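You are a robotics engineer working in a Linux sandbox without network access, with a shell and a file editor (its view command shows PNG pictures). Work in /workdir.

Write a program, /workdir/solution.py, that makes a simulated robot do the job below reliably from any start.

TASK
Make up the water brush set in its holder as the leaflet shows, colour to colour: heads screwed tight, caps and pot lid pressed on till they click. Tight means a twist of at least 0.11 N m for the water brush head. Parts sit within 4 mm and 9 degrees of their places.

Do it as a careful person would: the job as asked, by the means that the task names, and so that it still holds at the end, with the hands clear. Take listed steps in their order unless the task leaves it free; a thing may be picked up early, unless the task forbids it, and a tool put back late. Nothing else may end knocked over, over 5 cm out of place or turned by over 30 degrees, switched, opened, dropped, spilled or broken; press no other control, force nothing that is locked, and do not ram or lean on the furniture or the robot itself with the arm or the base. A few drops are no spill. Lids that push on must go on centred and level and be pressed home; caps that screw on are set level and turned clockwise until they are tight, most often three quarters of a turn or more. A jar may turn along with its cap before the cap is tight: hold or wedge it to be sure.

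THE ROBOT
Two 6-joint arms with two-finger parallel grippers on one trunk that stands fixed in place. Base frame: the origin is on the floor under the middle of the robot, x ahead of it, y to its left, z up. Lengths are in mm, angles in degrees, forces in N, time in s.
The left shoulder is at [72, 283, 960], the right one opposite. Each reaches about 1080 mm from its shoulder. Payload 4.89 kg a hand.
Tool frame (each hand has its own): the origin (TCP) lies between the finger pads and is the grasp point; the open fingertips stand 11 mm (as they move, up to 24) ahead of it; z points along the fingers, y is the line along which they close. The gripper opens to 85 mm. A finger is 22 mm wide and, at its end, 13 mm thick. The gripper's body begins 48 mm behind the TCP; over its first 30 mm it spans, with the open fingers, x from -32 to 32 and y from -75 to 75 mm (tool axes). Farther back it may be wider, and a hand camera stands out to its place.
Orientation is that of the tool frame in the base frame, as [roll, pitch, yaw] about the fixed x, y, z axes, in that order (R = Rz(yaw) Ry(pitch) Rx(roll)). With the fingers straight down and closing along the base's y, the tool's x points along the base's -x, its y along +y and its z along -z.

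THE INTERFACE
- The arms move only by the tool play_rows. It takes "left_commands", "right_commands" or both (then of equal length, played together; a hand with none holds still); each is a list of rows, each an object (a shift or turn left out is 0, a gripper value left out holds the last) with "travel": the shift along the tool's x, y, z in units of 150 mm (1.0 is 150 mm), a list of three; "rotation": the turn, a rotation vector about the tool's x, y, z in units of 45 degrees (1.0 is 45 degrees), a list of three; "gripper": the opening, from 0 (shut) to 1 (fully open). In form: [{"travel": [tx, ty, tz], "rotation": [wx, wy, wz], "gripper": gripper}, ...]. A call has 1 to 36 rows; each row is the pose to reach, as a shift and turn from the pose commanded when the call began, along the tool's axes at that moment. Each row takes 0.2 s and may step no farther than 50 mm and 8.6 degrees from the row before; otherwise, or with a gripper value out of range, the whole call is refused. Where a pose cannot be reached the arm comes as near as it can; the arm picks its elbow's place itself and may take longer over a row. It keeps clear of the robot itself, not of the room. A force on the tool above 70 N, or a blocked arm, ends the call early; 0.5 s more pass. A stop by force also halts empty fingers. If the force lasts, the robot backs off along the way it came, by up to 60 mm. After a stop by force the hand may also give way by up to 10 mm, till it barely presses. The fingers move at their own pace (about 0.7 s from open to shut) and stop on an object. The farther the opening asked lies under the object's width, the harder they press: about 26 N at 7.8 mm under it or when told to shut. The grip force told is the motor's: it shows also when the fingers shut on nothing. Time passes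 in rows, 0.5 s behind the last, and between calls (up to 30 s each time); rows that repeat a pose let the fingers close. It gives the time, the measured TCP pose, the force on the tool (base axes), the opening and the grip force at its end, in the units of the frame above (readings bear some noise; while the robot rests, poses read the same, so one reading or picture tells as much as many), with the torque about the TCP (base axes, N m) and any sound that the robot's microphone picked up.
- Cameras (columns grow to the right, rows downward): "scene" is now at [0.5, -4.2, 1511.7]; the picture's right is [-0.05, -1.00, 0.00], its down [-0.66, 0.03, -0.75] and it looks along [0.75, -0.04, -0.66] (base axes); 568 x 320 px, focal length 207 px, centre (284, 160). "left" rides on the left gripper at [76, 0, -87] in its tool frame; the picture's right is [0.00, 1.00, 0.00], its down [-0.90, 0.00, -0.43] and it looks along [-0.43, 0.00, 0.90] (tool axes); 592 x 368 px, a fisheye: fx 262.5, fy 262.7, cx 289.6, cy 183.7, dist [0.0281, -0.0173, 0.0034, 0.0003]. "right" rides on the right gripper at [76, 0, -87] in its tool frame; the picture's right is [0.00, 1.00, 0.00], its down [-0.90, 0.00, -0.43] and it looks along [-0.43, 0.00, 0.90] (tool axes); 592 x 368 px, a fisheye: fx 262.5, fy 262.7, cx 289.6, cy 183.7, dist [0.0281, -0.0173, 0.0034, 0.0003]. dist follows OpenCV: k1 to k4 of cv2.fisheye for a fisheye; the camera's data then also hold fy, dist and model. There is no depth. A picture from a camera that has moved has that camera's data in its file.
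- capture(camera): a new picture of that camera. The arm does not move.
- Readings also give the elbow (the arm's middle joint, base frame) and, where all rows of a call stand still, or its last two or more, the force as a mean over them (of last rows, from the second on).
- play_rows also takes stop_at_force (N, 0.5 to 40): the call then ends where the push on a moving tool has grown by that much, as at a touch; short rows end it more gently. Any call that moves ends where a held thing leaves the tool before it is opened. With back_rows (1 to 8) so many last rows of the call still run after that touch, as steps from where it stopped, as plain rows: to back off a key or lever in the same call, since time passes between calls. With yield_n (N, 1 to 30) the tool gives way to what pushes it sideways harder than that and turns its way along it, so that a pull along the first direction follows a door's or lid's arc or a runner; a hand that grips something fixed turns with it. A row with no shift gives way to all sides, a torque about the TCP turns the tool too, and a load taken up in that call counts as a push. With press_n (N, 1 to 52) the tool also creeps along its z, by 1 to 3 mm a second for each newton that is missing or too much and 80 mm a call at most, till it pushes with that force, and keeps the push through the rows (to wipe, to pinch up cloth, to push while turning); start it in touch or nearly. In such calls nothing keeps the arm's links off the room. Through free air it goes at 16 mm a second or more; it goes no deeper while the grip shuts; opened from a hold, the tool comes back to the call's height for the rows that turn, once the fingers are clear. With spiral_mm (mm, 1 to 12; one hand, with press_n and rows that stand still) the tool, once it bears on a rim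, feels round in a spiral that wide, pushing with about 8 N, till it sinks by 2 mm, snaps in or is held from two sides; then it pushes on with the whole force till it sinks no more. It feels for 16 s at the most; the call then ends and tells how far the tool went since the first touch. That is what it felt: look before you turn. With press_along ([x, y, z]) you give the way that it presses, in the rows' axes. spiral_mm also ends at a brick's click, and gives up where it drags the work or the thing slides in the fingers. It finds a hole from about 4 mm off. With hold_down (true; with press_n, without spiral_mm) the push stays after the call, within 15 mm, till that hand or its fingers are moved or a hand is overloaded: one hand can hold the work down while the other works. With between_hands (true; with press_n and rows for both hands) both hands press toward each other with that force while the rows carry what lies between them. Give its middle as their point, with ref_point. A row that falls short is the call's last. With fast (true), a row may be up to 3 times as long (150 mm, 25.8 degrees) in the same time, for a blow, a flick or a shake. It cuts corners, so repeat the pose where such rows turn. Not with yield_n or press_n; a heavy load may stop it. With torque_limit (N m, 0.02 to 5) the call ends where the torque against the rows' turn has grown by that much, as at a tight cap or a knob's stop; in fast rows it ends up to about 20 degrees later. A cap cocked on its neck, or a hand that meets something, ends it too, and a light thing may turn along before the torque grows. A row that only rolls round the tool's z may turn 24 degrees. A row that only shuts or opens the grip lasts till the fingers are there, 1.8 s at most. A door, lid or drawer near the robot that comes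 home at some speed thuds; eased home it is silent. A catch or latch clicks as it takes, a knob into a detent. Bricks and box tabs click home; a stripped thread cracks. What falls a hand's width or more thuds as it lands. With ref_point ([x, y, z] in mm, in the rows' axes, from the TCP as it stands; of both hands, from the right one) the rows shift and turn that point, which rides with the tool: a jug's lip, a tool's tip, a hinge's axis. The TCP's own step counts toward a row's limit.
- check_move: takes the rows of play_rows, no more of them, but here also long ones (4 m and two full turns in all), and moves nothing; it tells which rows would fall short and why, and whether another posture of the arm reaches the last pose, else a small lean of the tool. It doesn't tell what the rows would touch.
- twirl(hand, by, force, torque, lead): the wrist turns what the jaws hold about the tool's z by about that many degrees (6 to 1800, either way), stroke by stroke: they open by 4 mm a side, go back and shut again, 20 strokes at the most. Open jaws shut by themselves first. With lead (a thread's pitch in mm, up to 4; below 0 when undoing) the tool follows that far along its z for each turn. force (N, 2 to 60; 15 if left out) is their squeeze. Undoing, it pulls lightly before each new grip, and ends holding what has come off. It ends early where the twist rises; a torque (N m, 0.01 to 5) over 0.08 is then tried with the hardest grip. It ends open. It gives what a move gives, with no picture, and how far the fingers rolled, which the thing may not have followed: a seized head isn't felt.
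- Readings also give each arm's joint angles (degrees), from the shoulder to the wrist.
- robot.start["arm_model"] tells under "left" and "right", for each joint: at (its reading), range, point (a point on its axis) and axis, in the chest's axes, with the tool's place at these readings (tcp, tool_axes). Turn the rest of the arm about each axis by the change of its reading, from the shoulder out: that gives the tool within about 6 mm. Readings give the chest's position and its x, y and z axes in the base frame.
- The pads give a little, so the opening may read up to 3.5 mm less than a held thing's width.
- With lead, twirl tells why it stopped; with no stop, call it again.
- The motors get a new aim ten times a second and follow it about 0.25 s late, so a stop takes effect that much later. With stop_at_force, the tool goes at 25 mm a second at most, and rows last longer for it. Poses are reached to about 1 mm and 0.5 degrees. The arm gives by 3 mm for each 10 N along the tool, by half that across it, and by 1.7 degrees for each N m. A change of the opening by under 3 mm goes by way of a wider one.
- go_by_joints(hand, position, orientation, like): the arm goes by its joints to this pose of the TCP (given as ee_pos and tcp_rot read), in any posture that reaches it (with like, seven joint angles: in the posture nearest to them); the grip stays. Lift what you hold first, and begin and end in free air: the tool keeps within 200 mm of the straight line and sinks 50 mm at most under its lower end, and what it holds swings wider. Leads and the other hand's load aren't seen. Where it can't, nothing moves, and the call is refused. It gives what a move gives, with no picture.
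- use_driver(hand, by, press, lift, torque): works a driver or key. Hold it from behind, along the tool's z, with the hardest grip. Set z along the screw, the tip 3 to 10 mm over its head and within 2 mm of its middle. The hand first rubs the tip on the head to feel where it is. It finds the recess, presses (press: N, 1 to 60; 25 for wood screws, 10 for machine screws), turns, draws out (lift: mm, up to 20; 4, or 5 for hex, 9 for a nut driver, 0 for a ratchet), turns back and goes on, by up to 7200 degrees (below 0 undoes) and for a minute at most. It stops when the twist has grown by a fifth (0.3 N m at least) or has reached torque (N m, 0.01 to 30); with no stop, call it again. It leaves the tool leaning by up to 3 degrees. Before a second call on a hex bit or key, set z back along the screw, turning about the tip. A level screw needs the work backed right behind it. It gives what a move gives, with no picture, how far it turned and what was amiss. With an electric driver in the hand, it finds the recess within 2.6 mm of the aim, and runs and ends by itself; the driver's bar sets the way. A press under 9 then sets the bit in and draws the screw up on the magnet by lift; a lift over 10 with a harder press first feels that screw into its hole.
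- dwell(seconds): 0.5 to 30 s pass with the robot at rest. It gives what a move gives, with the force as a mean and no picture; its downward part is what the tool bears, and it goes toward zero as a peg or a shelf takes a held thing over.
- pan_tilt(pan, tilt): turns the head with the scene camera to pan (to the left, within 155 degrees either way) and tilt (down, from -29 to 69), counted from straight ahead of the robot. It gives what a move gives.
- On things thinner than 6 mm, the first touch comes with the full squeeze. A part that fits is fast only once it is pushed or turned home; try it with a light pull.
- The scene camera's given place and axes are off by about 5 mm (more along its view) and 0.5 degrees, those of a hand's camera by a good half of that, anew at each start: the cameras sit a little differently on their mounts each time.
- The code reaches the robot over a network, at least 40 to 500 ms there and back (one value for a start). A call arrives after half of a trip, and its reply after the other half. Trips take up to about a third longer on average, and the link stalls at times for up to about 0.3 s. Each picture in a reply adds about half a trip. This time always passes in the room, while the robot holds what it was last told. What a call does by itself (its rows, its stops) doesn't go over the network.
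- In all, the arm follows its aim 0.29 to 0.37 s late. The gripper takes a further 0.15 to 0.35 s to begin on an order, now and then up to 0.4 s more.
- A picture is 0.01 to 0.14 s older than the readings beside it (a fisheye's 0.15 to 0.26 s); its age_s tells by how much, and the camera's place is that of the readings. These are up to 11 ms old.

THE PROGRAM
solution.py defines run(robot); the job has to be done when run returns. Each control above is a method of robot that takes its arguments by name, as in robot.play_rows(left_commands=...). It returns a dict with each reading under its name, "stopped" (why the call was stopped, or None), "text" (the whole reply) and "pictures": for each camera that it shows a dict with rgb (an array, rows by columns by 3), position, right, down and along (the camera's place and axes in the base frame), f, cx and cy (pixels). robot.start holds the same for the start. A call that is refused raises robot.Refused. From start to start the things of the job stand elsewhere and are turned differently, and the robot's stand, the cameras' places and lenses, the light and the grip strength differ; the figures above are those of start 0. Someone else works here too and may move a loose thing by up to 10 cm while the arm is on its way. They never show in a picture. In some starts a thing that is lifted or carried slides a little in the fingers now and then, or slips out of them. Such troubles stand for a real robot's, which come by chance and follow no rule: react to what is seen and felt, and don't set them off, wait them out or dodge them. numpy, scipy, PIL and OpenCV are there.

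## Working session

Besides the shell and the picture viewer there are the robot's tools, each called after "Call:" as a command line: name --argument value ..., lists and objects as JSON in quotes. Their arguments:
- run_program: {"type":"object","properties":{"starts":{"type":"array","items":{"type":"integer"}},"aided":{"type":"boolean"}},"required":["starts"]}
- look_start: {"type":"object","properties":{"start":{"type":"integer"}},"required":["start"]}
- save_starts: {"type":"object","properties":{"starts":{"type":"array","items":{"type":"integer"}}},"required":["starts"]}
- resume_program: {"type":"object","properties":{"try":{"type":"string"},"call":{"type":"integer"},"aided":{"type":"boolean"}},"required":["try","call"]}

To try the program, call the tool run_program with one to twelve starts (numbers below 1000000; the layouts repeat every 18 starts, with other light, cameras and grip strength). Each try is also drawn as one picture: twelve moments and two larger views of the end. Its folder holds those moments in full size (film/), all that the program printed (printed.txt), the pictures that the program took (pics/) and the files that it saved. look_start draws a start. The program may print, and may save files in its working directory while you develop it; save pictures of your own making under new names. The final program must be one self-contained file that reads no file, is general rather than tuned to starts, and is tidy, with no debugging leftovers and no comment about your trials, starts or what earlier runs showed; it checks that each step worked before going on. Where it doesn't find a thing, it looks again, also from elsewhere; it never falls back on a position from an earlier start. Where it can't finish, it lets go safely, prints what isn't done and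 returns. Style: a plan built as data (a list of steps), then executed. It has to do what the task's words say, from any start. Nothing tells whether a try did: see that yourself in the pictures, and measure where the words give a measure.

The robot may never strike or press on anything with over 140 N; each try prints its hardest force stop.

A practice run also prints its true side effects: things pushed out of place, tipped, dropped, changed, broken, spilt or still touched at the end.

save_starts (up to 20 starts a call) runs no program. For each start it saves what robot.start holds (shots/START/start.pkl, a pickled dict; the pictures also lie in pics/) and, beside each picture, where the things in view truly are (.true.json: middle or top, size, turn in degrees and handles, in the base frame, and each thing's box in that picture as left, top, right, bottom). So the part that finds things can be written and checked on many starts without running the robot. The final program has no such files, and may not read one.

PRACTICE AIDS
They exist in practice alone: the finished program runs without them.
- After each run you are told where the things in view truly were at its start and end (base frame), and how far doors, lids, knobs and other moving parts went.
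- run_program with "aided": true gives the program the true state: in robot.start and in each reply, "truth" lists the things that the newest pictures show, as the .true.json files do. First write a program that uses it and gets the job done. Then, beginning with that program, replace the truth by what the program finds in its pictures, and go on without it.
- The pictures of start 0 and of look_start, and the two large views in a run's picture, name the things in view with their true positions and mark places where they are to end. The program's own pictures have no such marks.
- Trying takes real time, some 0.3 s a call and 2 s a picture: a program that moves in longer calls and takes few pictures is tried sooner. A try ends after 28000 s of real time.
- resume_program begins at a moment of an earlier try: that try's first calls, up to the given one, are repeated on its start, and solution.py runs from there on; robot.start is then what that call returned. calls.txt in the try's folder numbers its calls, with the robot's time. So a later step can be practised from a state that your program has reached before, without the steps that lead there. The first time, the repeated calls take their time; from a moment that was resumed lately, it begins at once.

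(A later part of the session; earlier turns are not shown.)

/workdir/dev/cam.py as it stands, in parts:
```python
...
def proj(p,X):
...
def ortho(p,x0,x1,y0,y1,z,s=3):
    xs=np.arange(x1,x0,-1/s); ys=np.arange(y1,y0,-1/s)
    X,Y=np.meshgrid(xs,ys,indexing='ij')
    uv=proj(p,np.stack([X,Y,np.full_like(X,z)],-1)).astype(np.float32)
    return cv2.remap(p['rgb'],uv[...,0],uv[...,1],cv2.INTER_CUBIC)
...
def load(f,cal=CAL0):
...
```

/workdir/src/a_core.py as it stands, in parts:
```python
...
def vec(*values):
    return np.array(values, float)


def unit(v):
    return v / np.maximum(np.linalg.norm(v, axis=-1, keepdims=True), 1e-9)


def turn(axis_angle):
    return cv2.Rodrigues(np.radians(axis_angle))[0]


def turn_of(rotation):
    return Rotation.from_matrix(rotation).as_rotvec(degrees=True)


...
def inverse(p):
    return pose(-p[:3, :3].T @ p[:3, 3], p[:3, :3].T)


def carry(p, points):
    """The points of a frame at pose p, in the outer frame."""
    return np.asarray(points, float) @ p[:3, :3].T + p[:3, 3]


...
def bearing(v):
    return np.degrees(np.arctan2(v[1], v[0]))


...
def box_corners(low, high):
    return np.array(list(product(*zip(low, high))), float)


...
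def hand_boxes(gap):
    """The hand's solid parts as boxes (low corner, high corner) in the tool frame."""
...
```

View /workdir/pics/t.png

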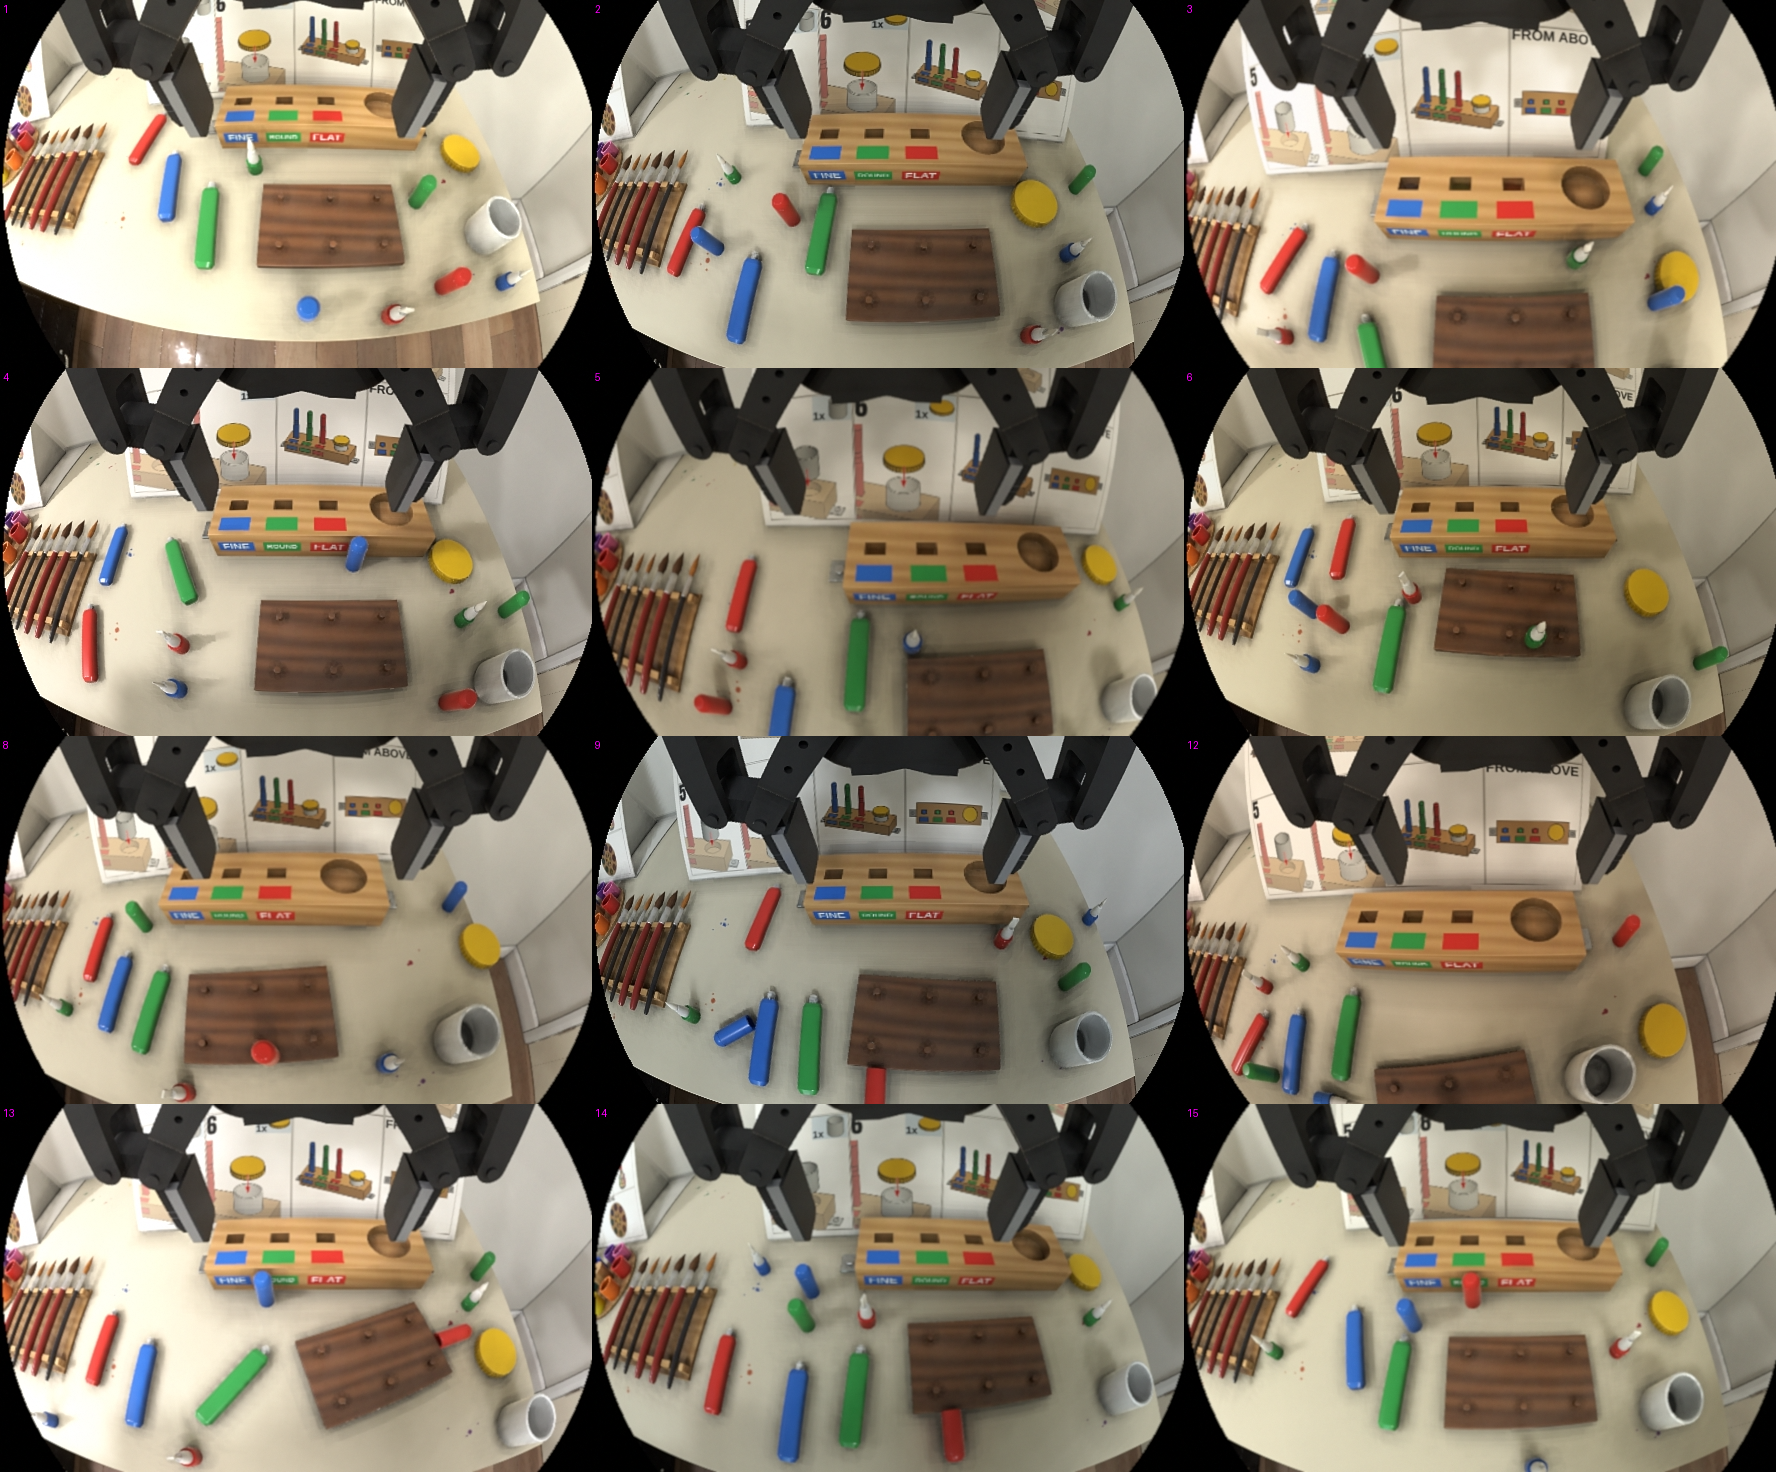

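```bash
cd /workdir && cat > dev/col.py <<'E'
import sys,pickle; sys.path[:0]=['dev','src']
from cam import *
from a_core import *
S=[1,2,3,4,5,6,8,9,12,13,14,15]
D=pickle.load(open('runs/014_start9/data.pkl','rb'))
print([ (t['name'],t['centre'],t['size'],t.get('yaw'),t.get('tilt')) for t in D[5]['truth']])
print({k:(v if k!='rgb' else v.shape) for k,v in D[5]['pic'].items()})
def hsv(c): return cv2.cvtColor(np.float32(c).reshape(1,1,3)/255,cv2.COLOR_RGB2HSV)[0,0]
for s in S:
  D=pickle.load(open(f'runs/014_start{s}/data.pkl','rb'))
  for i in (5,11):
    d=D[i]; p=d['pic']; out=[]
    for t in d['truth']:
        n=t['name']
        if any(k in n for k in('barrel','lid','peg','thick brush')) and n not in [o[0] for o in out]:
            u=proj(p,t['centre']).astype(int)
            if 3<u[0]<588 and 3<u[1]<364:
                c=np.median(p['rgb'][u[1]-2:u[1]+3,u[0]-2:u[0]+3].reshape(-1,3),0); h=hsv(c); out.append((n,int(h[0]),int(100*h[1]),int(100*h[2])))
    print(s,d['cam'][0],sorted((o[0][:3]+o[0][-3:],)+o[1:] for o in out))
E
python dev/col.py
```

```text
[('water brush barrel', [733.0, 78.0, 746.0], [17.0, 12.0, 86.0], -91.0, 90), ('water brush barrel', [732.0, 34.0, 746.0], [17.0, 12.0, 86.0], -88.0, 90), ('water brush barrel', [863.0, 107.0, 746.0], [17.0, 12.0, 86.0], -96.0, 90), ('water pot', [718.0, -198.0, 761.0], [44.0, 44.0, 42.0], 104.0, 0), ('water brush head', [857.0, -275.0, 763.0], [16.0, 16.0, 47.0], -177.0, 0), ('water brush cap', [733.0, 110.0, 748.0], [16.0, 16.0, 41.0], -148.0, 89), ('water brush head', [741.0, 168.0, 763.0], [16.0, 16.0, 47.0], 59.0, 0), ('water brush cap', [780.0, -210.0, 760.0], [16.0, 16.0, 41.0], -125.0, 0), ('water brush head', [831.0, -145.0, 762.0], [16.0, 16.0, 45.0], -102.0, 0), ('water brush cap', [694.0, -21.0, 748.0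], [16.0, 16.0, 41.0], 88.0, 90), ('water pot lid', [834.0, -208.0, 746.0], [51.0, 51.0, 11.0], -70.0, 0), ('peg board', [752.0, -64.0, 747.0], [125.0, 80.0, 15.0], -95.0, 0), ('water brush leaflet', [1025.0, 53.0, 873.0], [420.0, 193.0, 265.0], -89.0, 0), ('thin brush', [812.0, 233.0, 755.0], [7.0, 7.0, 170.0], -90.0, 90), ('brass knob', [722.0, 485.0, 750.0], [22.0, 22.0, 21.0], -90.0, 0), ('thick brush', [812.0, 260.0, 757.0], [12.0, 12.0, 170.0], -90.0, 90)]
{'position': array([712.4, -40.4, 960.8]), 'right': array([ 6.0e-04,  1.0e+00, -1.5e-03]), 'down': array([8.366e-01, 3.000e-04, 5.477e-01]), 'along': array([ 0.5477, -0.0015, -0.8366]), 'f': 262.5, 'cx': 289.6, 'cy': 183.7, 'fy': 262.7, 'dist': array([ 0.0281, -0.0173,  0.0034,  0.0003]), 'model': 'fisheye', 'age_s': 0.216, 'rgb': (368, 592, 3)}
1 r [('pegard', 23, 49, 47), ('thiush', 28, 51, 58), ('watlid', 46, 79, 96), ('watrel', 217, 60, 74)]
1 l [('pegard', 22, 52, 46), ('thiush', 10, 70, 43), ('watlid', 45, 83, 96), ('watrel', 216, 63, 83)]
2 r [('pegard', 24, 44, 29), ('thiush', 8, 69, 31), ('watlid', 47, 81, 67), ('watrel', 217, 70, 71)]
2 l [('pegard', 21, 46, 35), ('thiush', 4, 72, 33), ('watlid', 45, 83, 82), ('watrel', 219, 67, 70)]
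3 r [('pegard', 22, 49, 43), ('watlid', 44, 81, 82), ('watrel', 217, 64, 65)]
3 l [('thiush', 8, 75, 30), ('watrel', 217, 59, 65)]
4 r [('pegard', 20, 44, 35), ('thiush', 4, 67, 49), ('watlid', 46, 82, 81), ('watrel', 217, 66, 87)]
4 l [('pegard', 23, 44, 42), ('thiush', 6, 69, 25), ('watlid', 47, 83, 83), ('watrel', 218, 65, 48)]
5 r [('pegard', 25, 46, 25), ('thiush', 6, 72, 37), ('watlid', 45, 82, 70), ('watrel', 217, 69, 59)]
5 l [('thiush', 9, 72, 33), ('watlid', 46, 83, 70), ('watrel', 217, 59, 69)]
6 r [('pegard', 23, 57, 30), ('thiush', 6, 72, 47), ('watlid', 45, 85, 63), ('watrel', 216, 64, 68)]
6 l [('pegard', 22, 56, 29), ('thiush', 10, 83, 23), ('watlid', 44, 87, 67), ('watrel', 217, 63, 47)]
8 r [('pegard', 21, 47, 34), ('watlid', 45, 81, 73), ('watrel', 217, 64, 59)]
8 l [('pegard', 20, 40, 28), ('thiush', 6, 69, 33), ('watlid', 46, 84, 74), ('watrel', 217, 69, 60)]
9 r [('pegard', 21, 37, 26), ('thiush', 24, 54, 24), ('watlid', 47, 77, 56), ('watrel', 218, 74, 64)]
9 l [('pegard', 24, 29, 29), ('thiush', 2, 59, 35), ('watlid', 52, 77, 69), ('watrel', 218, 78, 67)]
12 r [('watlid', 42, 82, 65), ('watrel', 220, 56, 64)]
12 l [('thiush', 8, 72, 23), ('watrel', 217, 65, 40)]
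13 r [('pegard', 22, 46, 42), ('thiush', 7, 66, 44), ('watlid', 45, 79, 83), ('watrel', 218, 68, 85)]
13 l [('pegard', 21, 48, 43), ('thiush', 9, 70, 33), ('watlid', 44, 82, 90), ('watrel', 218, 66, 72)]
14 r [('pegard', 24, 46, 24), ('thiush', 5, 68, 39), ('watlid', 47, 79, 62), ('watrel', 217, 72, 62)]
14 l [('pegard', 21, 49, 28), ('thiush', 4, 72, 36), ('watlid', 45, 83, 65), ('watrel', 219, 67, 60)]
15 r [('pegard', 23, 47, 37), ('thiush', 14, 51, 53), ('watlid', 47, 83, 83), ('watrel', 217, 67, 78)]
15 l [('pegard', 23, 47, 32), ('thiush', 8, 71, 21), ('watlid', 46, 86, 78), ('watrel', 217, 68, 57)]
```

```bash
cd /workdir && cat > dev/pot.py <<'E'
import sys,pickle; sys.path[:0]=['dev','src']
from cam import *
from PIL import Image
S=[1,2,3,4,5,6,8,9,12,13,14,15]
rows=[]
for s in S:
  D=pickle.load(open(f'runs/014_start{s}/data.pkl','rb'))
  c=[t['centre'] for d in D for t in d['truth'] if t['name']=='water pot'][-1]
  rows.append(np.vstack([ortho(D[i]['pic'],c[0]-37,c[0]+37,c[1]-37,c[1]+37,782,2) for i in (0,1,2,5,8,11)]))
Image.fromarray(np.hstack(rows)).save('pics/t.png')
E
python dev/pot.py
```

```text
(no output)
```

View /workdir/pics/t.png

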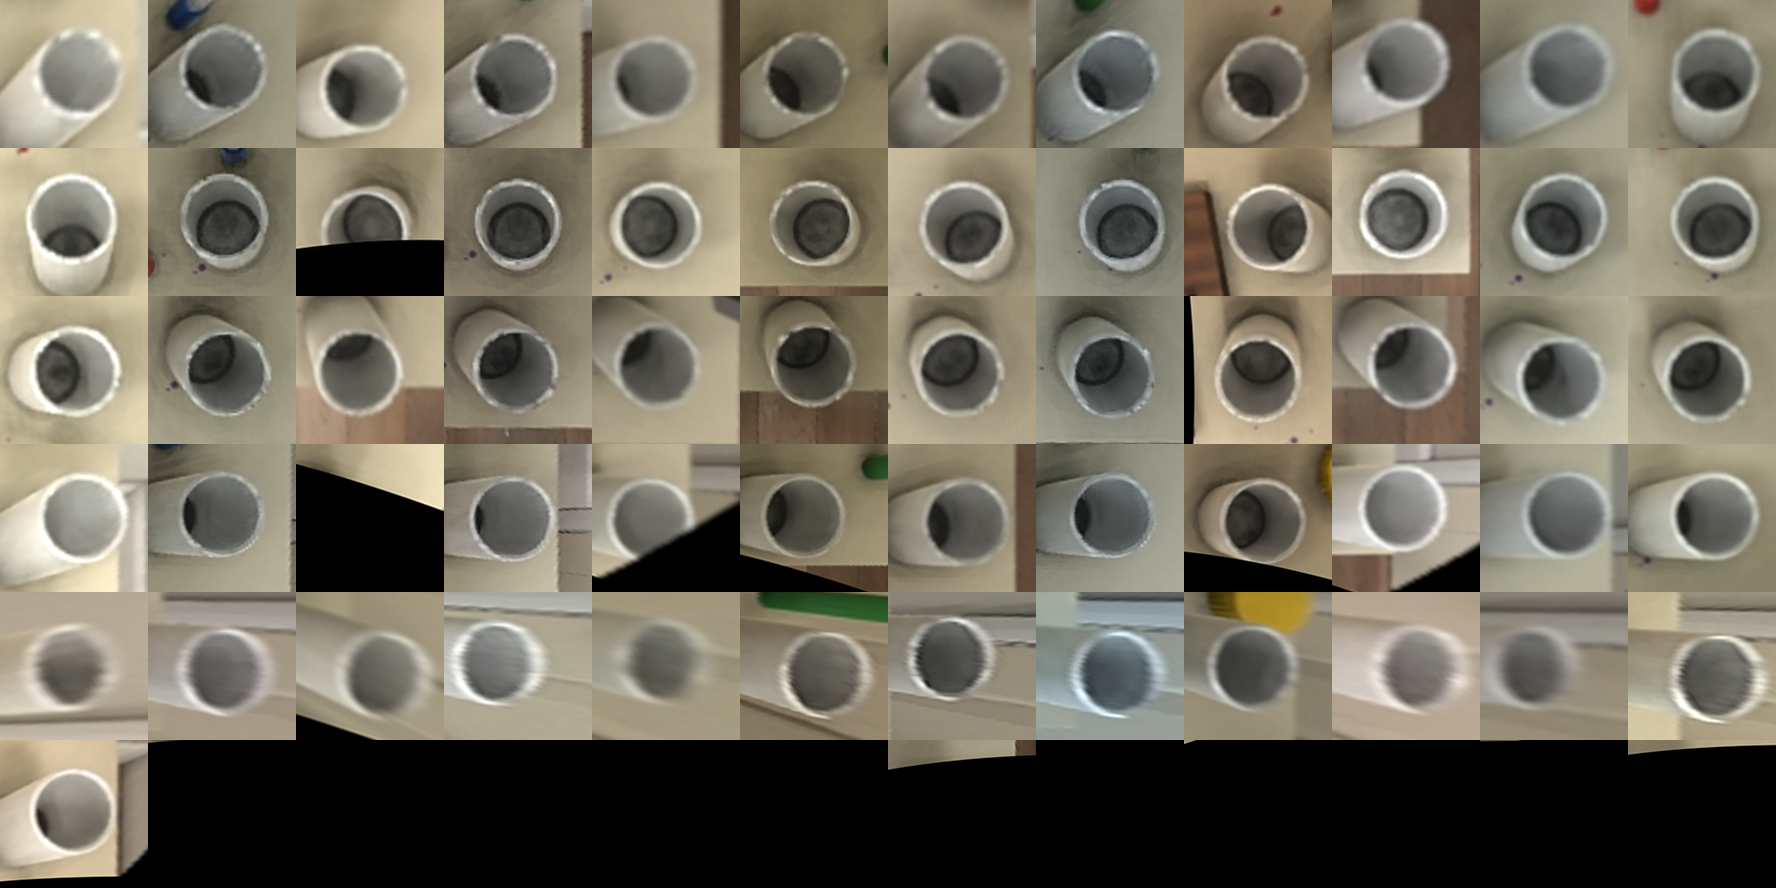

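```bash
cd /workdir && cat > src/b_shapes.py <<'E'


# ---------------------------------------------------------------- the things of the set

COLOURS = ("blue", "green", "red")

# Mixes of red, green and blue in which a surface stands out from all that may lie behind it.
CONTRAST = {"blue": vec(-0.5, -0.5, 1), "green": vec(-1, 1.3, -0.3), "red": vec(0.8, -1.3, 0.5),
            "yellow": vec(0.3, 0.7, -1), "dark": vec(-0.5, -0.5, -0.5)}


def solid(profile, core=(0, 0), centre=(0, 0)):
    """Points on a convex body: circles (height, radius) drawn out round a core rectangle."""
    angles = np.radians(np.arange(5, 360, 10))
    spokes = np.c_[np.cos(angles), np.sin(angles)]
    return np.vstack([np.c_[radius * spokes + np.sign(spokes) * core + centre, np.full(len(angles), height)]
                      for height, radius in profile])


@dataclass(frozen=True, eq=False)
class Kind:
    """The shape of a part: a body in the part's colour and, on some, a pale tip."""
    name: str
    width: float
    depth: float
    body: np.ndarray
    tip: np.ndarray = None

    @property
    def solids(self):
        return [self.body] if self.tip is None else [self.body, self.tip]

    @property
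    def body_length(self):
        return self.body[:, 2].max()

    @property
    def length(self):
        return self.solids[-1][:, 2].max()


BARREL = Kind("barrel", 17.0, 12.0, solid([(0, 1.5), (3, 4), (74, 4), (78, 1.5)], core=(2, 4.5)),
              solid([(78, 4.5), (86, 4.5)]))
HEAD = Kind("head", 15.5, 15.5, solid([(0, 7.75), (15, 7.75)]), solid([(15, 5.5), (31, 3.5), (47, 1.5)]))
CAP = Kind("cap", 15.6, 15.6, solid([(0, 7.8), (35, 7.8), (41, 4.5)]))
POT = Kind("pot", 44.0, 44.0, solid([(0, 22), (42, 22)]))
LID = Kind("lid", 51.0, 51.0, solid([(0, 25.5), (11, 25.5)]))
POT_MOUTH = solid([(42, 19.5)])

# The holder's frame lies in its top, in the middle socket; x points away from the labels.
HOLDER_HEIGHT = 36.0
SOCKETS = [vec(0, y, -28) for y in (45, 0, -45)]
RECESS = vec(-2.1, -109.7, -14)
LABELS = [solid([(0, 0)], core=(8, 15), centre=(-24.5, socket[1])) for socket in SOCKETS]
HOLES = [solid([(0, 0)], core=(6.6, 9.2), centre=socket[:2]) for socket in SOCKETS] + \
        [solid([(0, 22.8)], centre=RECESS[:2])]
HOLDER_SOLIDS = [box_corners((-38.5, -148, -36), (30, 72, 0)), box_corners((-16, -171, -36), (8, 95, -27))]

BOARD_TOP = 8.0
BOARD = box_corners((-40, -62.5, 0), (40, 62.5, BOARD_TOP))
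PEGS = [solid([(15, 3)], centre=at) for at in product((-22, 22), (-45, 0, 45))]


@dataclass(eq=False)
class Part:
    kind: Kind
    colour: str
    pose: np.ndarray = None
    seated: bool = False

    def __str__(self):
        return f"{self.colour} {self.kind.name}"

    @property
    def middle(self):
        return carry(self.pose, self.kind.body_length / 2 * Z)

    @property
    def upright(self):
        return self.pose[2, 2] > 0.9

    @property
    def patches(self):
        """What marks the part out in a picture, as (convex body, contrast) pairs."""
        return [(POT_MOUTH, "dark")] if self.kind is POT else [(self.kind.body, self.colour)]
E
cat > src/c_vision.py <<'E'


# ---------------------------------------------------------------- pictures

CAMERA_MOUNT = pose((76.3, 0, -86.5), turn(-25.5 * Y) @ turn(90 * Z))


class Camera:
    """A hand's camera. Its mount is measured on the holder."""

    def __init__(self):
        self.mount = CAMERA_MOUNT


class View:
    """A picture from a hand's camera, with the hand's pose."""

    def __init__(self, camera, picture, tool, gap):
        self.camera, self.lens, self.tool = camera, picture, tool
        self.rgb = cv2.GaussianBlur(picture["rgb"].astype(np.float32), (0, 0), 0.6)
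        red, green, blue = np.moveaxis(self.rgb / (self.rgb.sum(2, keepdims=True) + 20), 2, 0)
        excess = {"blue": (blue - np.maximum(red, green)) / 0.2, "green": (green - np.maximum(red, blue)) / 0.2,
                  "red": (red - np.maximum(green, blue) - 0.18) / 0.25,
                  "yellow": (np.minimum(red, green) - blue - 0.19) / 0.1}
        self.tint = {colour: np.clip(amount, 0, 1) for colour, amount in excess.items()}
        self.clear = self.unobstructed(gap)

    @property
    def pose(self):
        return self.tool @ self.camera.mount

    def unobstructed(self, gap):
        """A mask of the pixels that show neither the hand nor the rim of the lens."""
        mask = np.zeros(self.rgb.shape[:2], np.uint8)
        cv2.circle(mask, (int(self.lens["cx"]), int(self.lens["cy"])), int(1.08 * self.lens["f"]), 1, -1)
        mask[[0, 1, -2, -1]] = 0
        for low, high in hand_boxes(gap):
            if high[2] > -80:
                corners = self.project(carry(self.tool, box_corners(low, high)))
                cv2.fillConvexPoly(mask, cv2.convexHull(corners.round().astype(np.int32)), 0)
        return mask.astype(np.float32)

    def project(self, points):
        x, y, z = np.moveaxis(carry(inverse(self.pose), points), -1, 0)
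        radius = np.hypot(x, y) + 1e-9
        angle = np.minimum(np.arctan2(radius, z), 1.5)
        scale = angle * np.polyval([*self.lens["dist"][::-1], 1], angle ** 2) / radius
        return np.stack([self.lens["f"] * scale * x + self.lens["cx"],
                         self.lens["fy"] * scale * y + self.lens["cy"]], -1)

    def ray(self, pixel):
        lens = self.lens
        matrix = np.array([[lens["f"], 0, lens["cx"]], [0, lens["fy"], lens["cy"]], [0, 0, 1]])
        flat = cv2.fisheye.undistortPoints(vec([pixel]), matrix, vec(*lens["dist"]))
        return self.pose[:3, :3] @ np.r_[flat.ravel(), 1]


def sample(image, pixels):
    """The image's values at these pixels; 0 outside of it."""
    flat = pixels.reshape(-1, 2).astype(np.float32)
    padded = np.resize(flat, (len(flat) // 512 + 1, 512, 2))
    values = cv2.remap(image, padded, None, cv2.INTER_LINEAR)
    return values.reshape(-1, *image.shape[2:])[:len(flat)].reshape(pixels.shape[:-1] + image.shape[2:])


def outline(view, points):
    """Points along a convex body's outline, their pixels, and the outward normals there."""
    local = carry(inverse(view.pose), points)
    if local[:, 2].min() < 20:
        return None
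    hull = cv2.convexHull(np.float32(1000 * local[:, :2] / local[:, 2:]), returnPoints=False).ravel()
    corners = points[np.r_[hull, hull[0]]]
    run = np.r_[0, np.cumsum(np.linalg.norm(np.diff(view.project(corners), axis=0), axis=1))]
    marks = np.linspace(0, run[-1], int(np.clip(run[-1] / 3, 16, 100)), endpoint=False) + 0.1
    at, ahead = (np.stack([np.interp(marks + lead, run, c) for c in corners.T], 1) for lead in (0, 0.05))
    pixels = view.project(at)
    tangents = unit(view.project(ahead) - pixels)
    return at, pixels, tangents[:, ::-1] * (1, -1)


def find_edges(view, points, contrast, reach):
    """Looks for a body's outline within reach pixels of where it is expected.

    Gives the outline points in plain view, how their pixels move outward per mm, and how far
    out the edge lies (NaN where there is none)."""
    traced = outline(view, points)
    if traced is None:
        return np.empty((0, 3)), np.empty((0, 3)), np.empty(0)
    at, pixels, normals = traced
    steps = np.arange(-reach - 2.5, reach + 2.6, 0.5)
    lines = pixels[:, None] + normals[:, None] * steps[:, None]
    level = sample(view.rgb, lines) @ CONTRAST[contrast]
    fall = np.maximum(level[:, :-2] - level[:, 2:], 0)
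    steps = steps[1:-1]
    peak = 4 + (fall * (1 - 0.04 * np.abs(steps)))[:, 4:-4].argmax(1)
    window = peak[:, None] + np.arange(-4, 5)
    near = np.take_along_axis(fall, window, 1)
    mass = np.maximum(near - 0.4 * near[:, 4:5], 0) + 1e-6
    miss = (mass * steps[window]).sum(1) / mass.sum(1)
    miss[(near[:, 4] < 7) | (near[:, 4] < 0.9 * near.max(1))] = np.nan
    slope = ((view.project(at[:, None] + 0.1 * np.eye(3)) - pixels[:, None]) * normals[:, None]).sum(2) / 0.1
    visible = sample(view.clear, lines[:, 4:-4]).min(1) > 0.5
    return at[visible], slope[visible], miss[visible]


def screw(twist, centre):
    """The motion that turns by twist[3:] about centre and shifts by twist[:3]."""
    rotation = turn(twist[3:])
    return pose(centre - rotation @ centre + twist[:3], rotation)


def leverage(points, slope, centre):
    return np.c_[slope, np.radians(np.cross(points - centre, slope))]


def fit(patches, where, views, play, axes=np.eye(3), cameras=(), reaches=(7, 5, 4, 3, 2, 2)):
    """Moves a thing until the outlines of its patches lie on the edges in the views.

    play holds how far it may be expected to shift along and turn about the axes. The mounts of
    the cameras that are listed are adjusted too. Gives the pose and the share of the outlines
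    that matches, or None for the share if too little of them is in view."""
    sizes = [6] * (1 + len(cameras)) + [len({contrast for _, contrast in patches})]
    swell_of = {contrast: sum(sizes[:-1]) + i for i, contrast in enumerate(sorted({c for _, c in patches}))}
    stiffness = 1 / np.r_[play, [4, 4, 4, 0.6, 0.6, 0.6] * len(cameras), [0.15] * sizes[-1]] ** 2
    total, middle = np.zeros(sum(sizes)), np.vstack([points for points, _ in patches]).mean(0)
    for reach in reaches:
        centre, rows, misses = carry(where, middle), [], []
        for view, (points, contrast) in product(views, patches):
            at, slope, miss = find_edges(view, carry(where, points), contrast, reach)
            row = np.zeros((len(at), len(total)))
            row[:, :6] = leverage(at @ axes, slope @ axes, centre @ axes)
            if view.camera in cameras:
                first = 6 + 6 * cameras.index(view.camera)
                row[:, first:first + 6] = -leverage(carry(inverse(view.pose), at), slope @ view.pose[:3, :3], 0)
            row[:, swell_of[contrast]] = 1
            rows.append(row)
            misses.append(miss - total[swell_of[contrast]])
        rows, misses = np.vstack(rows), np.concatenate(misses)
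        if len(misses) < 12:
            return where, None
        seen = np.isfinite(misses)
        rows, gaps, step = rows[seen], misses[seen], np.zeros(len(total))
        for scale in (reach / 2, reach / 3, reach / 4):
            weighted = rows.T / (1 + ((gaps - rows @ step) / scale) ** 2)
            step = np.linalg.solve(weighted @ rows + np.diag(stiffness), weighted @ gaps - stiffness * total)
        total += step
        where = screw(np.r_[axes @ step[:3], axes @ step[3:6]], centre) @ where
        for i, camera in enumerate(cameras):
            camera.mount = camera.mount @ screw(step[6 + 6 * i:12 + 6 * i], np.zeros(3))
    return where, np.exp(-(gaps - rows @ step) ** 2).sum() / len(misses)
E
cat > src/d_find.py <<'E'


# ---------------------------------------------------------------- finding things

@dataclass
class Holder:
    pose: np.ndarray
    colours: tuple

    @property
    def patches(self):
        return list(zip(LABELS, self.colours)) + [(hole, "dark") for hole in HOLES]


def spot_holder(view):
    """Finds the row of three labels; their spacing tells how far away it is."""
    on_label = np.array([box_corners(label.min(0) + (2, 2, 0), label.max(0) - (2, 2, 0))[::2] for label in LABELS])
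    beside = np.array([box_corners(label.min(0) - (2.5, 4, 0), label.max(0) + (2.5, 4, 0))[::2] for label in LABELS])
    tints = np.dstack([view.tint[colour] for colour in COLOURS])
    eye, best = view.pose[:3, 3], (0.65, None)
    for layer in np.moveaxis(tints, 2, 0):
        _, _, stats, centres = cv2.connectedComponentsWithStats(np.uint8(layer > 0.5))
        for ray in (view.ray(centre) for centre in centres[1:][stats[1:, cv2.CC_STAT_AREA] > 25]):
            for drop, yaw in product(np.geomspace(170, 520, 45), range(-40, 41, 5)):
                guess = pose(eye - ray * drop / min(ray[2], -0.1), turn(yaw * Z)) @ pose(-LABELS[1].mean(0))
                inside = sample(tints, view.project(carry(guess, on_label))).mean(1)
                order = inside.argmax(1)
                if len(set(order)) == 3:
                    score = inside.max(1).mean() - sample(tints, view.project(carry(guess, beside))).max(2).mean()
                    if score > best[0]:
                        best = score, Holder(guess, tuple(COLOURS[i] for i in order))
    holder = best[1]
    if holder:
        holder.pose, match = fit(holder.patches, holder.pose, [view], (20, 20, 20, 0.01, 0.01, 5))
        if match and match > 0.5:
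            return holder
    return None


def calibrate(holder, views):
    """Measures the holder's pose and the cameras' mounts together."""
    cameras = list(dict.fromkeys(view.camera for view in views))
    holder.pose, match = fit(holder.patches, holder.pose, views, (10, 10, 10, 0.01, 0.01, 3),
                             cameras=cameras, reaches=(9, 8, 6, 4, 3, 2, 2, 2))
    return match
E
cat > dev/lib.py <<'E'
import glob,pickle,time,sys,numpy as np,cv2
from PIL import Image
for f in sorted(glob.glob('/workdir/src/[a-z]_*.py')): exec(compile(open(f).read(),f,'exec'))
S=[1,2,3,4,5,6,8,9,12,13,14,15]
np.set_printoptions(precision=2,suppress=True,linewidth=200)
def load(s,f=None):
    D=pickle.load(open(f or f'/workdir/runs/014_start{s}/data.pkl','rb'))
    cams={'left':Camera(),'right':Camera()}
    return D,cams,[View(cams[d['cam']],d['pic'],d['tool'],d['gap']) for d in D]
def draw(view,items,scale=1,mask=False):
    im=view.lens['rgb'].copy()
    if mask: im[view.clear<.5]//=2; im[view.clear<.5,2]+=80
    im=cv2.resize(im,None,fx=scale,fy=scale,interpolation=cv2.INTER_CUBIC)
    for pts in items:
        o=outline(view,pts)
        if o is not None:
            for u in (o[1]+.5)*scale-.5:
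                if 0<=u[0]<im.shape[1]-1 and 0<=u[1]<im.shape[0]-1: im[int(round(u[1])),int(round(u[0]))]=(255,0,255)
    return im[::-1,::-1]
def sheet(ims,n=3,name='/workdir/pics/t.png'):
    ims=list(ims); ims+= [ims[0]*0]*(-len(ims)%n)
    Image.fromarray(np.vstack([np.hstack(ims[i:i+n]) for i in range(0,len(ims),n)])).save(name)
E
cat > dev/t1.py <<'E'
exec(open('dev/lib.py').read())
print(CAMERA_MOUNT)
for s in S:
    D,cams,V=load(s); t=time.time()
    h=spot_holder(V[0]); t1=time.time()-t
    if not h: print(s,'none'); continue
    p0=h.pose.copy(); out=[]
    for c in cams.values():
        h.pose=p0; m=calibrate(h,[v for v in V if v.camera is c]); out+= [h.pose[:3,3].copy(),round(m,2)]; c.mount=CAMERA_MOUNT
    h.pose=p0; m=calibrate(h,V)
    print(s,round(t1,1),h.colours[0][0],p0[:3,3],*out,'|',h.pose[:3,3],round(bearing(h.pose[:,0]),2),round(m,2),*[np.r_[(inverse(CAMERA_MOUNT)@c.mount)[:3,3],turn_of((inverse(CAMERA_MOUNT)@c.mount)[:3,:3])].round(1) for c in cams.values()])
sheet([draw(v,[carry(h.pose,p) for p,_ in h.patches]+[carry(h.pose,p) for p in HOLDER_SOLIDS],mask=True) for v in V[3:12]])
E
python dev/t1.py
```

```text
[[  0.    -0.9   -0.43  76.3 ]
 [  1.     0.     0.     0.  ]
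 [  0.    -0.43   0.9  -86.5 ]
 [  0.     0.     0.     1.  ]]
1 none
2 none
3 none
4 none
5 none
6 none
8 none
9 none
12 none
13 none
14 none
15 noneTraceback (most recent call last):
  File "/workdir/dev/t1.py", line 12, in <module>
    sheet([draw(v,[carry(h.pose,p) for p,_ in h.patches]+[carry(h.pose,p) for p in HOLDER_SOLIDS],mask=True) for v in V[3:12]])
                                              ^^^^^^^^^
AttributeError: 'NoneType' object has no attribute 'patches'
```

```bash
cd /workdir && cat > dev/t.py <<'E'
exec(open('dev/lib.py').read())
D,cams,V=load(9); v=V[0]
print(v.pose, v.lens['position'], v.lens['right'], v.lens['down'],v.lens['along'])
H=pose((890,-20,776))
print(v.project(carry(H,LABELS[1].mean(0))), v.ray((300,170)))
sheet([draw(v,[carry(H,p) for p in LABELS+HOLES],mask=True), np.uint8(255*np.dstack([v.tint[c] for c in ('red','green','blue')]))[::-1,::-1],np.uint8(255*np.dstack([v.tint['yellow']]*3))[::-1,::-1]])
E
python dev/t.py
```

```text
[[   0.      0.7     0.71  599.22]
 [   1.     -0.     -0.    -19.97]
 [  -0.      0.71   -0.7  1055.59]
 [   0.      0.      0.      1.  ]] [ 599.4  -20.7 1055.5] [ 0.  1. -0.] [ 0.7  -0.    0.71] [ 0.71 -0.   -0.7 ]
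[290.32 175.01] [ 0.68  0.04 -0.74]
```

View /workdir/pics/t.png

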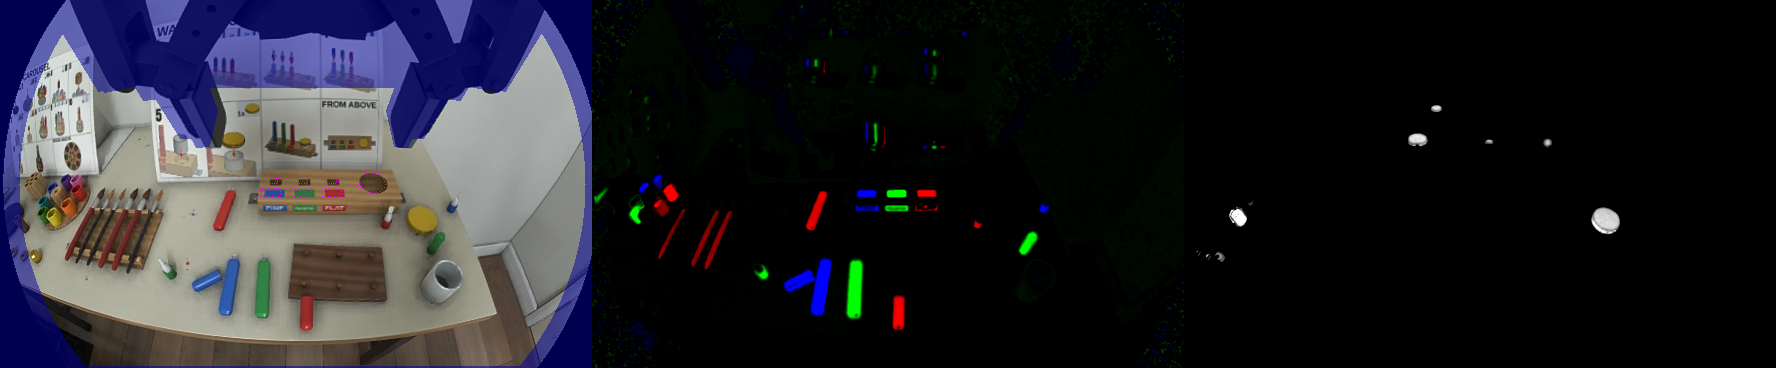

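```bash
cd /workdir && cat > dev/t.py <<'E'
exec(open('dev/lib.py').read())
D,cams,V=load(9); v=V[0]
H=Holder(pose((890,-20,776)),COLOURS)
for p,c in H.patches:
    at,sl,miss=find_edges(v,carry(H.pose,p),c,4); print(c,miss)
print(fit(H.patches,H.pose,[v],(20,20,20,.01,.01,5)))
print(fit(H.patches,H.pose,V,(20,20,20,.01,.01,5)))
E
python dev/t.py
```

```text
blue [ 4.02  3.81  3.87  1.02  1.01  0.98  0.97  1.02  1.21   nan -4.09 -4.23   nan -1.4  -1.15 -1.2  -1.2  -1.2 ]
green [ 2.82  3.14  3.21  0.94  0.88  0.89  0.92  0.94  0.94   nan -3.76 -3.8    nan -1.4  -1.37 -1.23 -0.99 -1.01]
red [  nan  2.65  2.63  0.86  0.77  0.81  0.78  0.8   0.83   nan -3.25 -3.11   nan -0.93 -0.92 -0.98 -0.99 -1.02]
dark [  nan  3.97  3.99  1.5   1.47  1.44  1.41 -0.18 -0.27 -3.91 -4.13 -2.06 -2.14 -1.52 -1.52 -1.48]
dark [  nan  3.09  3.09  1.41  1.59  1.58  1.58  1.63  1.54 -3.5  -3.44 -3.91  3.2  -1.48 -1.44 -1.42]
dark [  nan  2.49  2.55  1.42  1.46  1.4   1.4   1.55 -4.03 -2.68 -2.5   2.47 -1.09 -1.26 -1.23 -1.24]
dark [-1.04 -0.61 -0.53 -0.05  0.49  1.05  1.67  2.1   2.26  1.99  1.77  1.17  0.89  0.84 -0.05 -0.52 -0.86 -1.18 -1.83 -2.41 -2.57 -2.38 -2.23 -1.99 -1.65]
(array([[  1.  ,  -0.  ,   0.  , 892.79],
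       [  0.  ,   1.  ,   0.  , -25.25],
       [ -0.  ,  -0.  ,   1.  , 770.64],
       [  0.  ,   0.  ,   0.  ,   1.  ]]), np.float64(0.9673535329987718))
(array([[  1.  ,  -0.01,  -0.  , 891.  ],
       [  0.01,   1.  ,   0.  , -23.4 ],
       [  0.  ,  -0.  ,   1.  , 775.69],
       [  0.  ,   0.  ,   0.  ,   1.  ]]), np.float64(0.2917513766867257))
```

```bash
cd /workdir && python - <<'E'
s=open('src/d_find.py').read()
a=s.index("    on_label = "); b=s.index("    tints = np.dstack")
s=s[:a]+'''    middles = np.array([label.mean(0) for label in LABELS])[:, None]
    on_label = middles + [(x, y, 0) for x, y in product((-4, 4), (-10, 0, 10))]
    beside = middles + [(0, -22.5, 0), (0, 22.5, 0), (14, -10, 0), (14, 10, 0), (-13, 0, 0)]
'''+s[b:]
s=s.replace("(0.65, None)","(0.5, None)").replace("pose(-LABELS[1].mean(0))","pose(-middles[1, 0])")
open('src/d_find.py','w').write(s)
E
python dev/t1.py
```

```text
[[  0.    -0.9   -0.43  76.3 ]
 [  1.     0.     0.     0.  ]
 [  0.    -0.43   0.9  -86.5 ]
 [  0.     0.     0.     1.  ]]
1 8.4 b [938.78 -20.71 780.73] [940.97 -19.87 775.84] 0.91 [940.75 -20.16 775.96] 0.94 | [940.77 -20.01 775.98] -0.12 0.93 [ 1.4 -0.4 -0.8  0.   0.1 -0.4] [ 0.4 -1.6  5.9  0.1 -0.  -0.1]
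2 9.0 b [894.24 -21.6  777.09] [890.67 -19.81 775.99] 0.95 [890.59 -20.1  776.19] 0.94 | [890.62 -19.92 776.11] -0.0 0.94 [-0.2 -0.1  1.6 -0.2  0.3  0.2] [ 1.2 -1.8 -1.7  0.2  0.  -0.1]
3 8.2 b [836.55 -18.72 773.51] [840.61 -19.96 775.77] 0.94 [840.52 -20.06 775.64] 0.94 | [840.57 -20.01 775.68] 0.06 0.94 [ 3.  -1.5  0.9 -0.2 -0.   0.2] [-1.7  2.2  2.7 -0.3  0.1 -0.4]
4 7.9 b [892.39 -21.19 771.58] [890.58 -20.06 775.92] 0.94 [890.47 -19.84 775.86] 0.96 | [890.52 -19.97 775.9 ] -0.04 0.94 [-4.1  2.   0.9 -0.2  0.2 -0. ] [-0.1 -1.4 -3.  -0.5  0.2 -0.2]
5 6.2 b [842.26 -68.29 771.56] [840.44 -70.1  775.99] 0.93 [840.63 -70.07 776.19] 0.95 | [840.57 -70.06 776.19] 0.07 0.94 [ 2.7 -0.8 -2.8 -0.1 -0.4 -0.1] [-2.1  1.6 -2.9 -0.   0.  -0.2]
6 8.2 b [893.24 -18.37 769.99] [890.62 -19.88 775.41] 0.95 [890.52 -20.13 775.67] 0.95 | [890.58 -19.99 775.56] -0.02 0.95 [ 4.  -3.4 -1.2 -0.2  0.1 -0. ] [-1.8 -0.7 -4.5 -0.4  0.  -0.1]
8 7.3 b [887.83  28.94 776.48] [890.49  30.08 775.7 ] 0.96 [890.6   29.55 776.22] 0.93 | [890.48  29.99 775.81] 0.04 0.93 [-1.2 -0.7 -3.  -0.6 -0.2 -0.1] [ 1.1 -0.3  2.7 -0.3 -0.  -0.3]
9 9.4 b [892.83 -25.26 770.6 ] [890.66 -19.79 776.  ] 0.94 [890.59 -20.17 775.64] 0.95 | [890.62 -19.96 775.79] 0.03 0.94 [ 1.6 -0.7 -2.2 -0.1  0.6 -0.1] [ 3.   0.9 -5.2 -0.2  0.3  0.1]
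12 8.1 b [840.51  24.41 772.09] [840.56  29.97 776.15] 0.93 [840.57  29.91 775.89] 0.93 | [840.59  29.96 776.06] -0.01 0.93 [-1.7 -0.3  0.6 -0.3  0.1  0.2] [ 2.9  1.7 -2.  -0.2  0.3  0.1]
13 6.6 b [894.53 -17.66 776.88] [890.78 -19.91 776.16] 0.93 [890.56 -20.15 775.41] 0.93 | [890.62 -20.03 775.75] -0.02 0.92 [ 0.9 -2.   0.1  0.1  0.1 -0.1] [-0.4 -2.3 -0.9  0.2 -0.3  0.3]
14 7.8 b [892.61 -74.61 777.89] [890.53 -69.96 775.69] 0.93 [890.85 -69.91 775.83] 0.94 | [890.76 -69.9  775.81] 0.07 0.93 [ 0.7  0.6 -0.8 -0.4  0.2 -0.4] [ 3.9 -2.4  0.8  0.   0.1 -0. ]
15 5.7 b [892.02 123.43 773.29] [890.83 130.13 776.16] 0.95 [890.58 130.   775.79] 0.92 | [890.69 130.07 776.  ] -0.03 0.93 [ 2.3 -0.5  2.7  0.   0.1  0. ] [ 3.7 -1.2 -1.7 -0.2  0.4  0.1]
```

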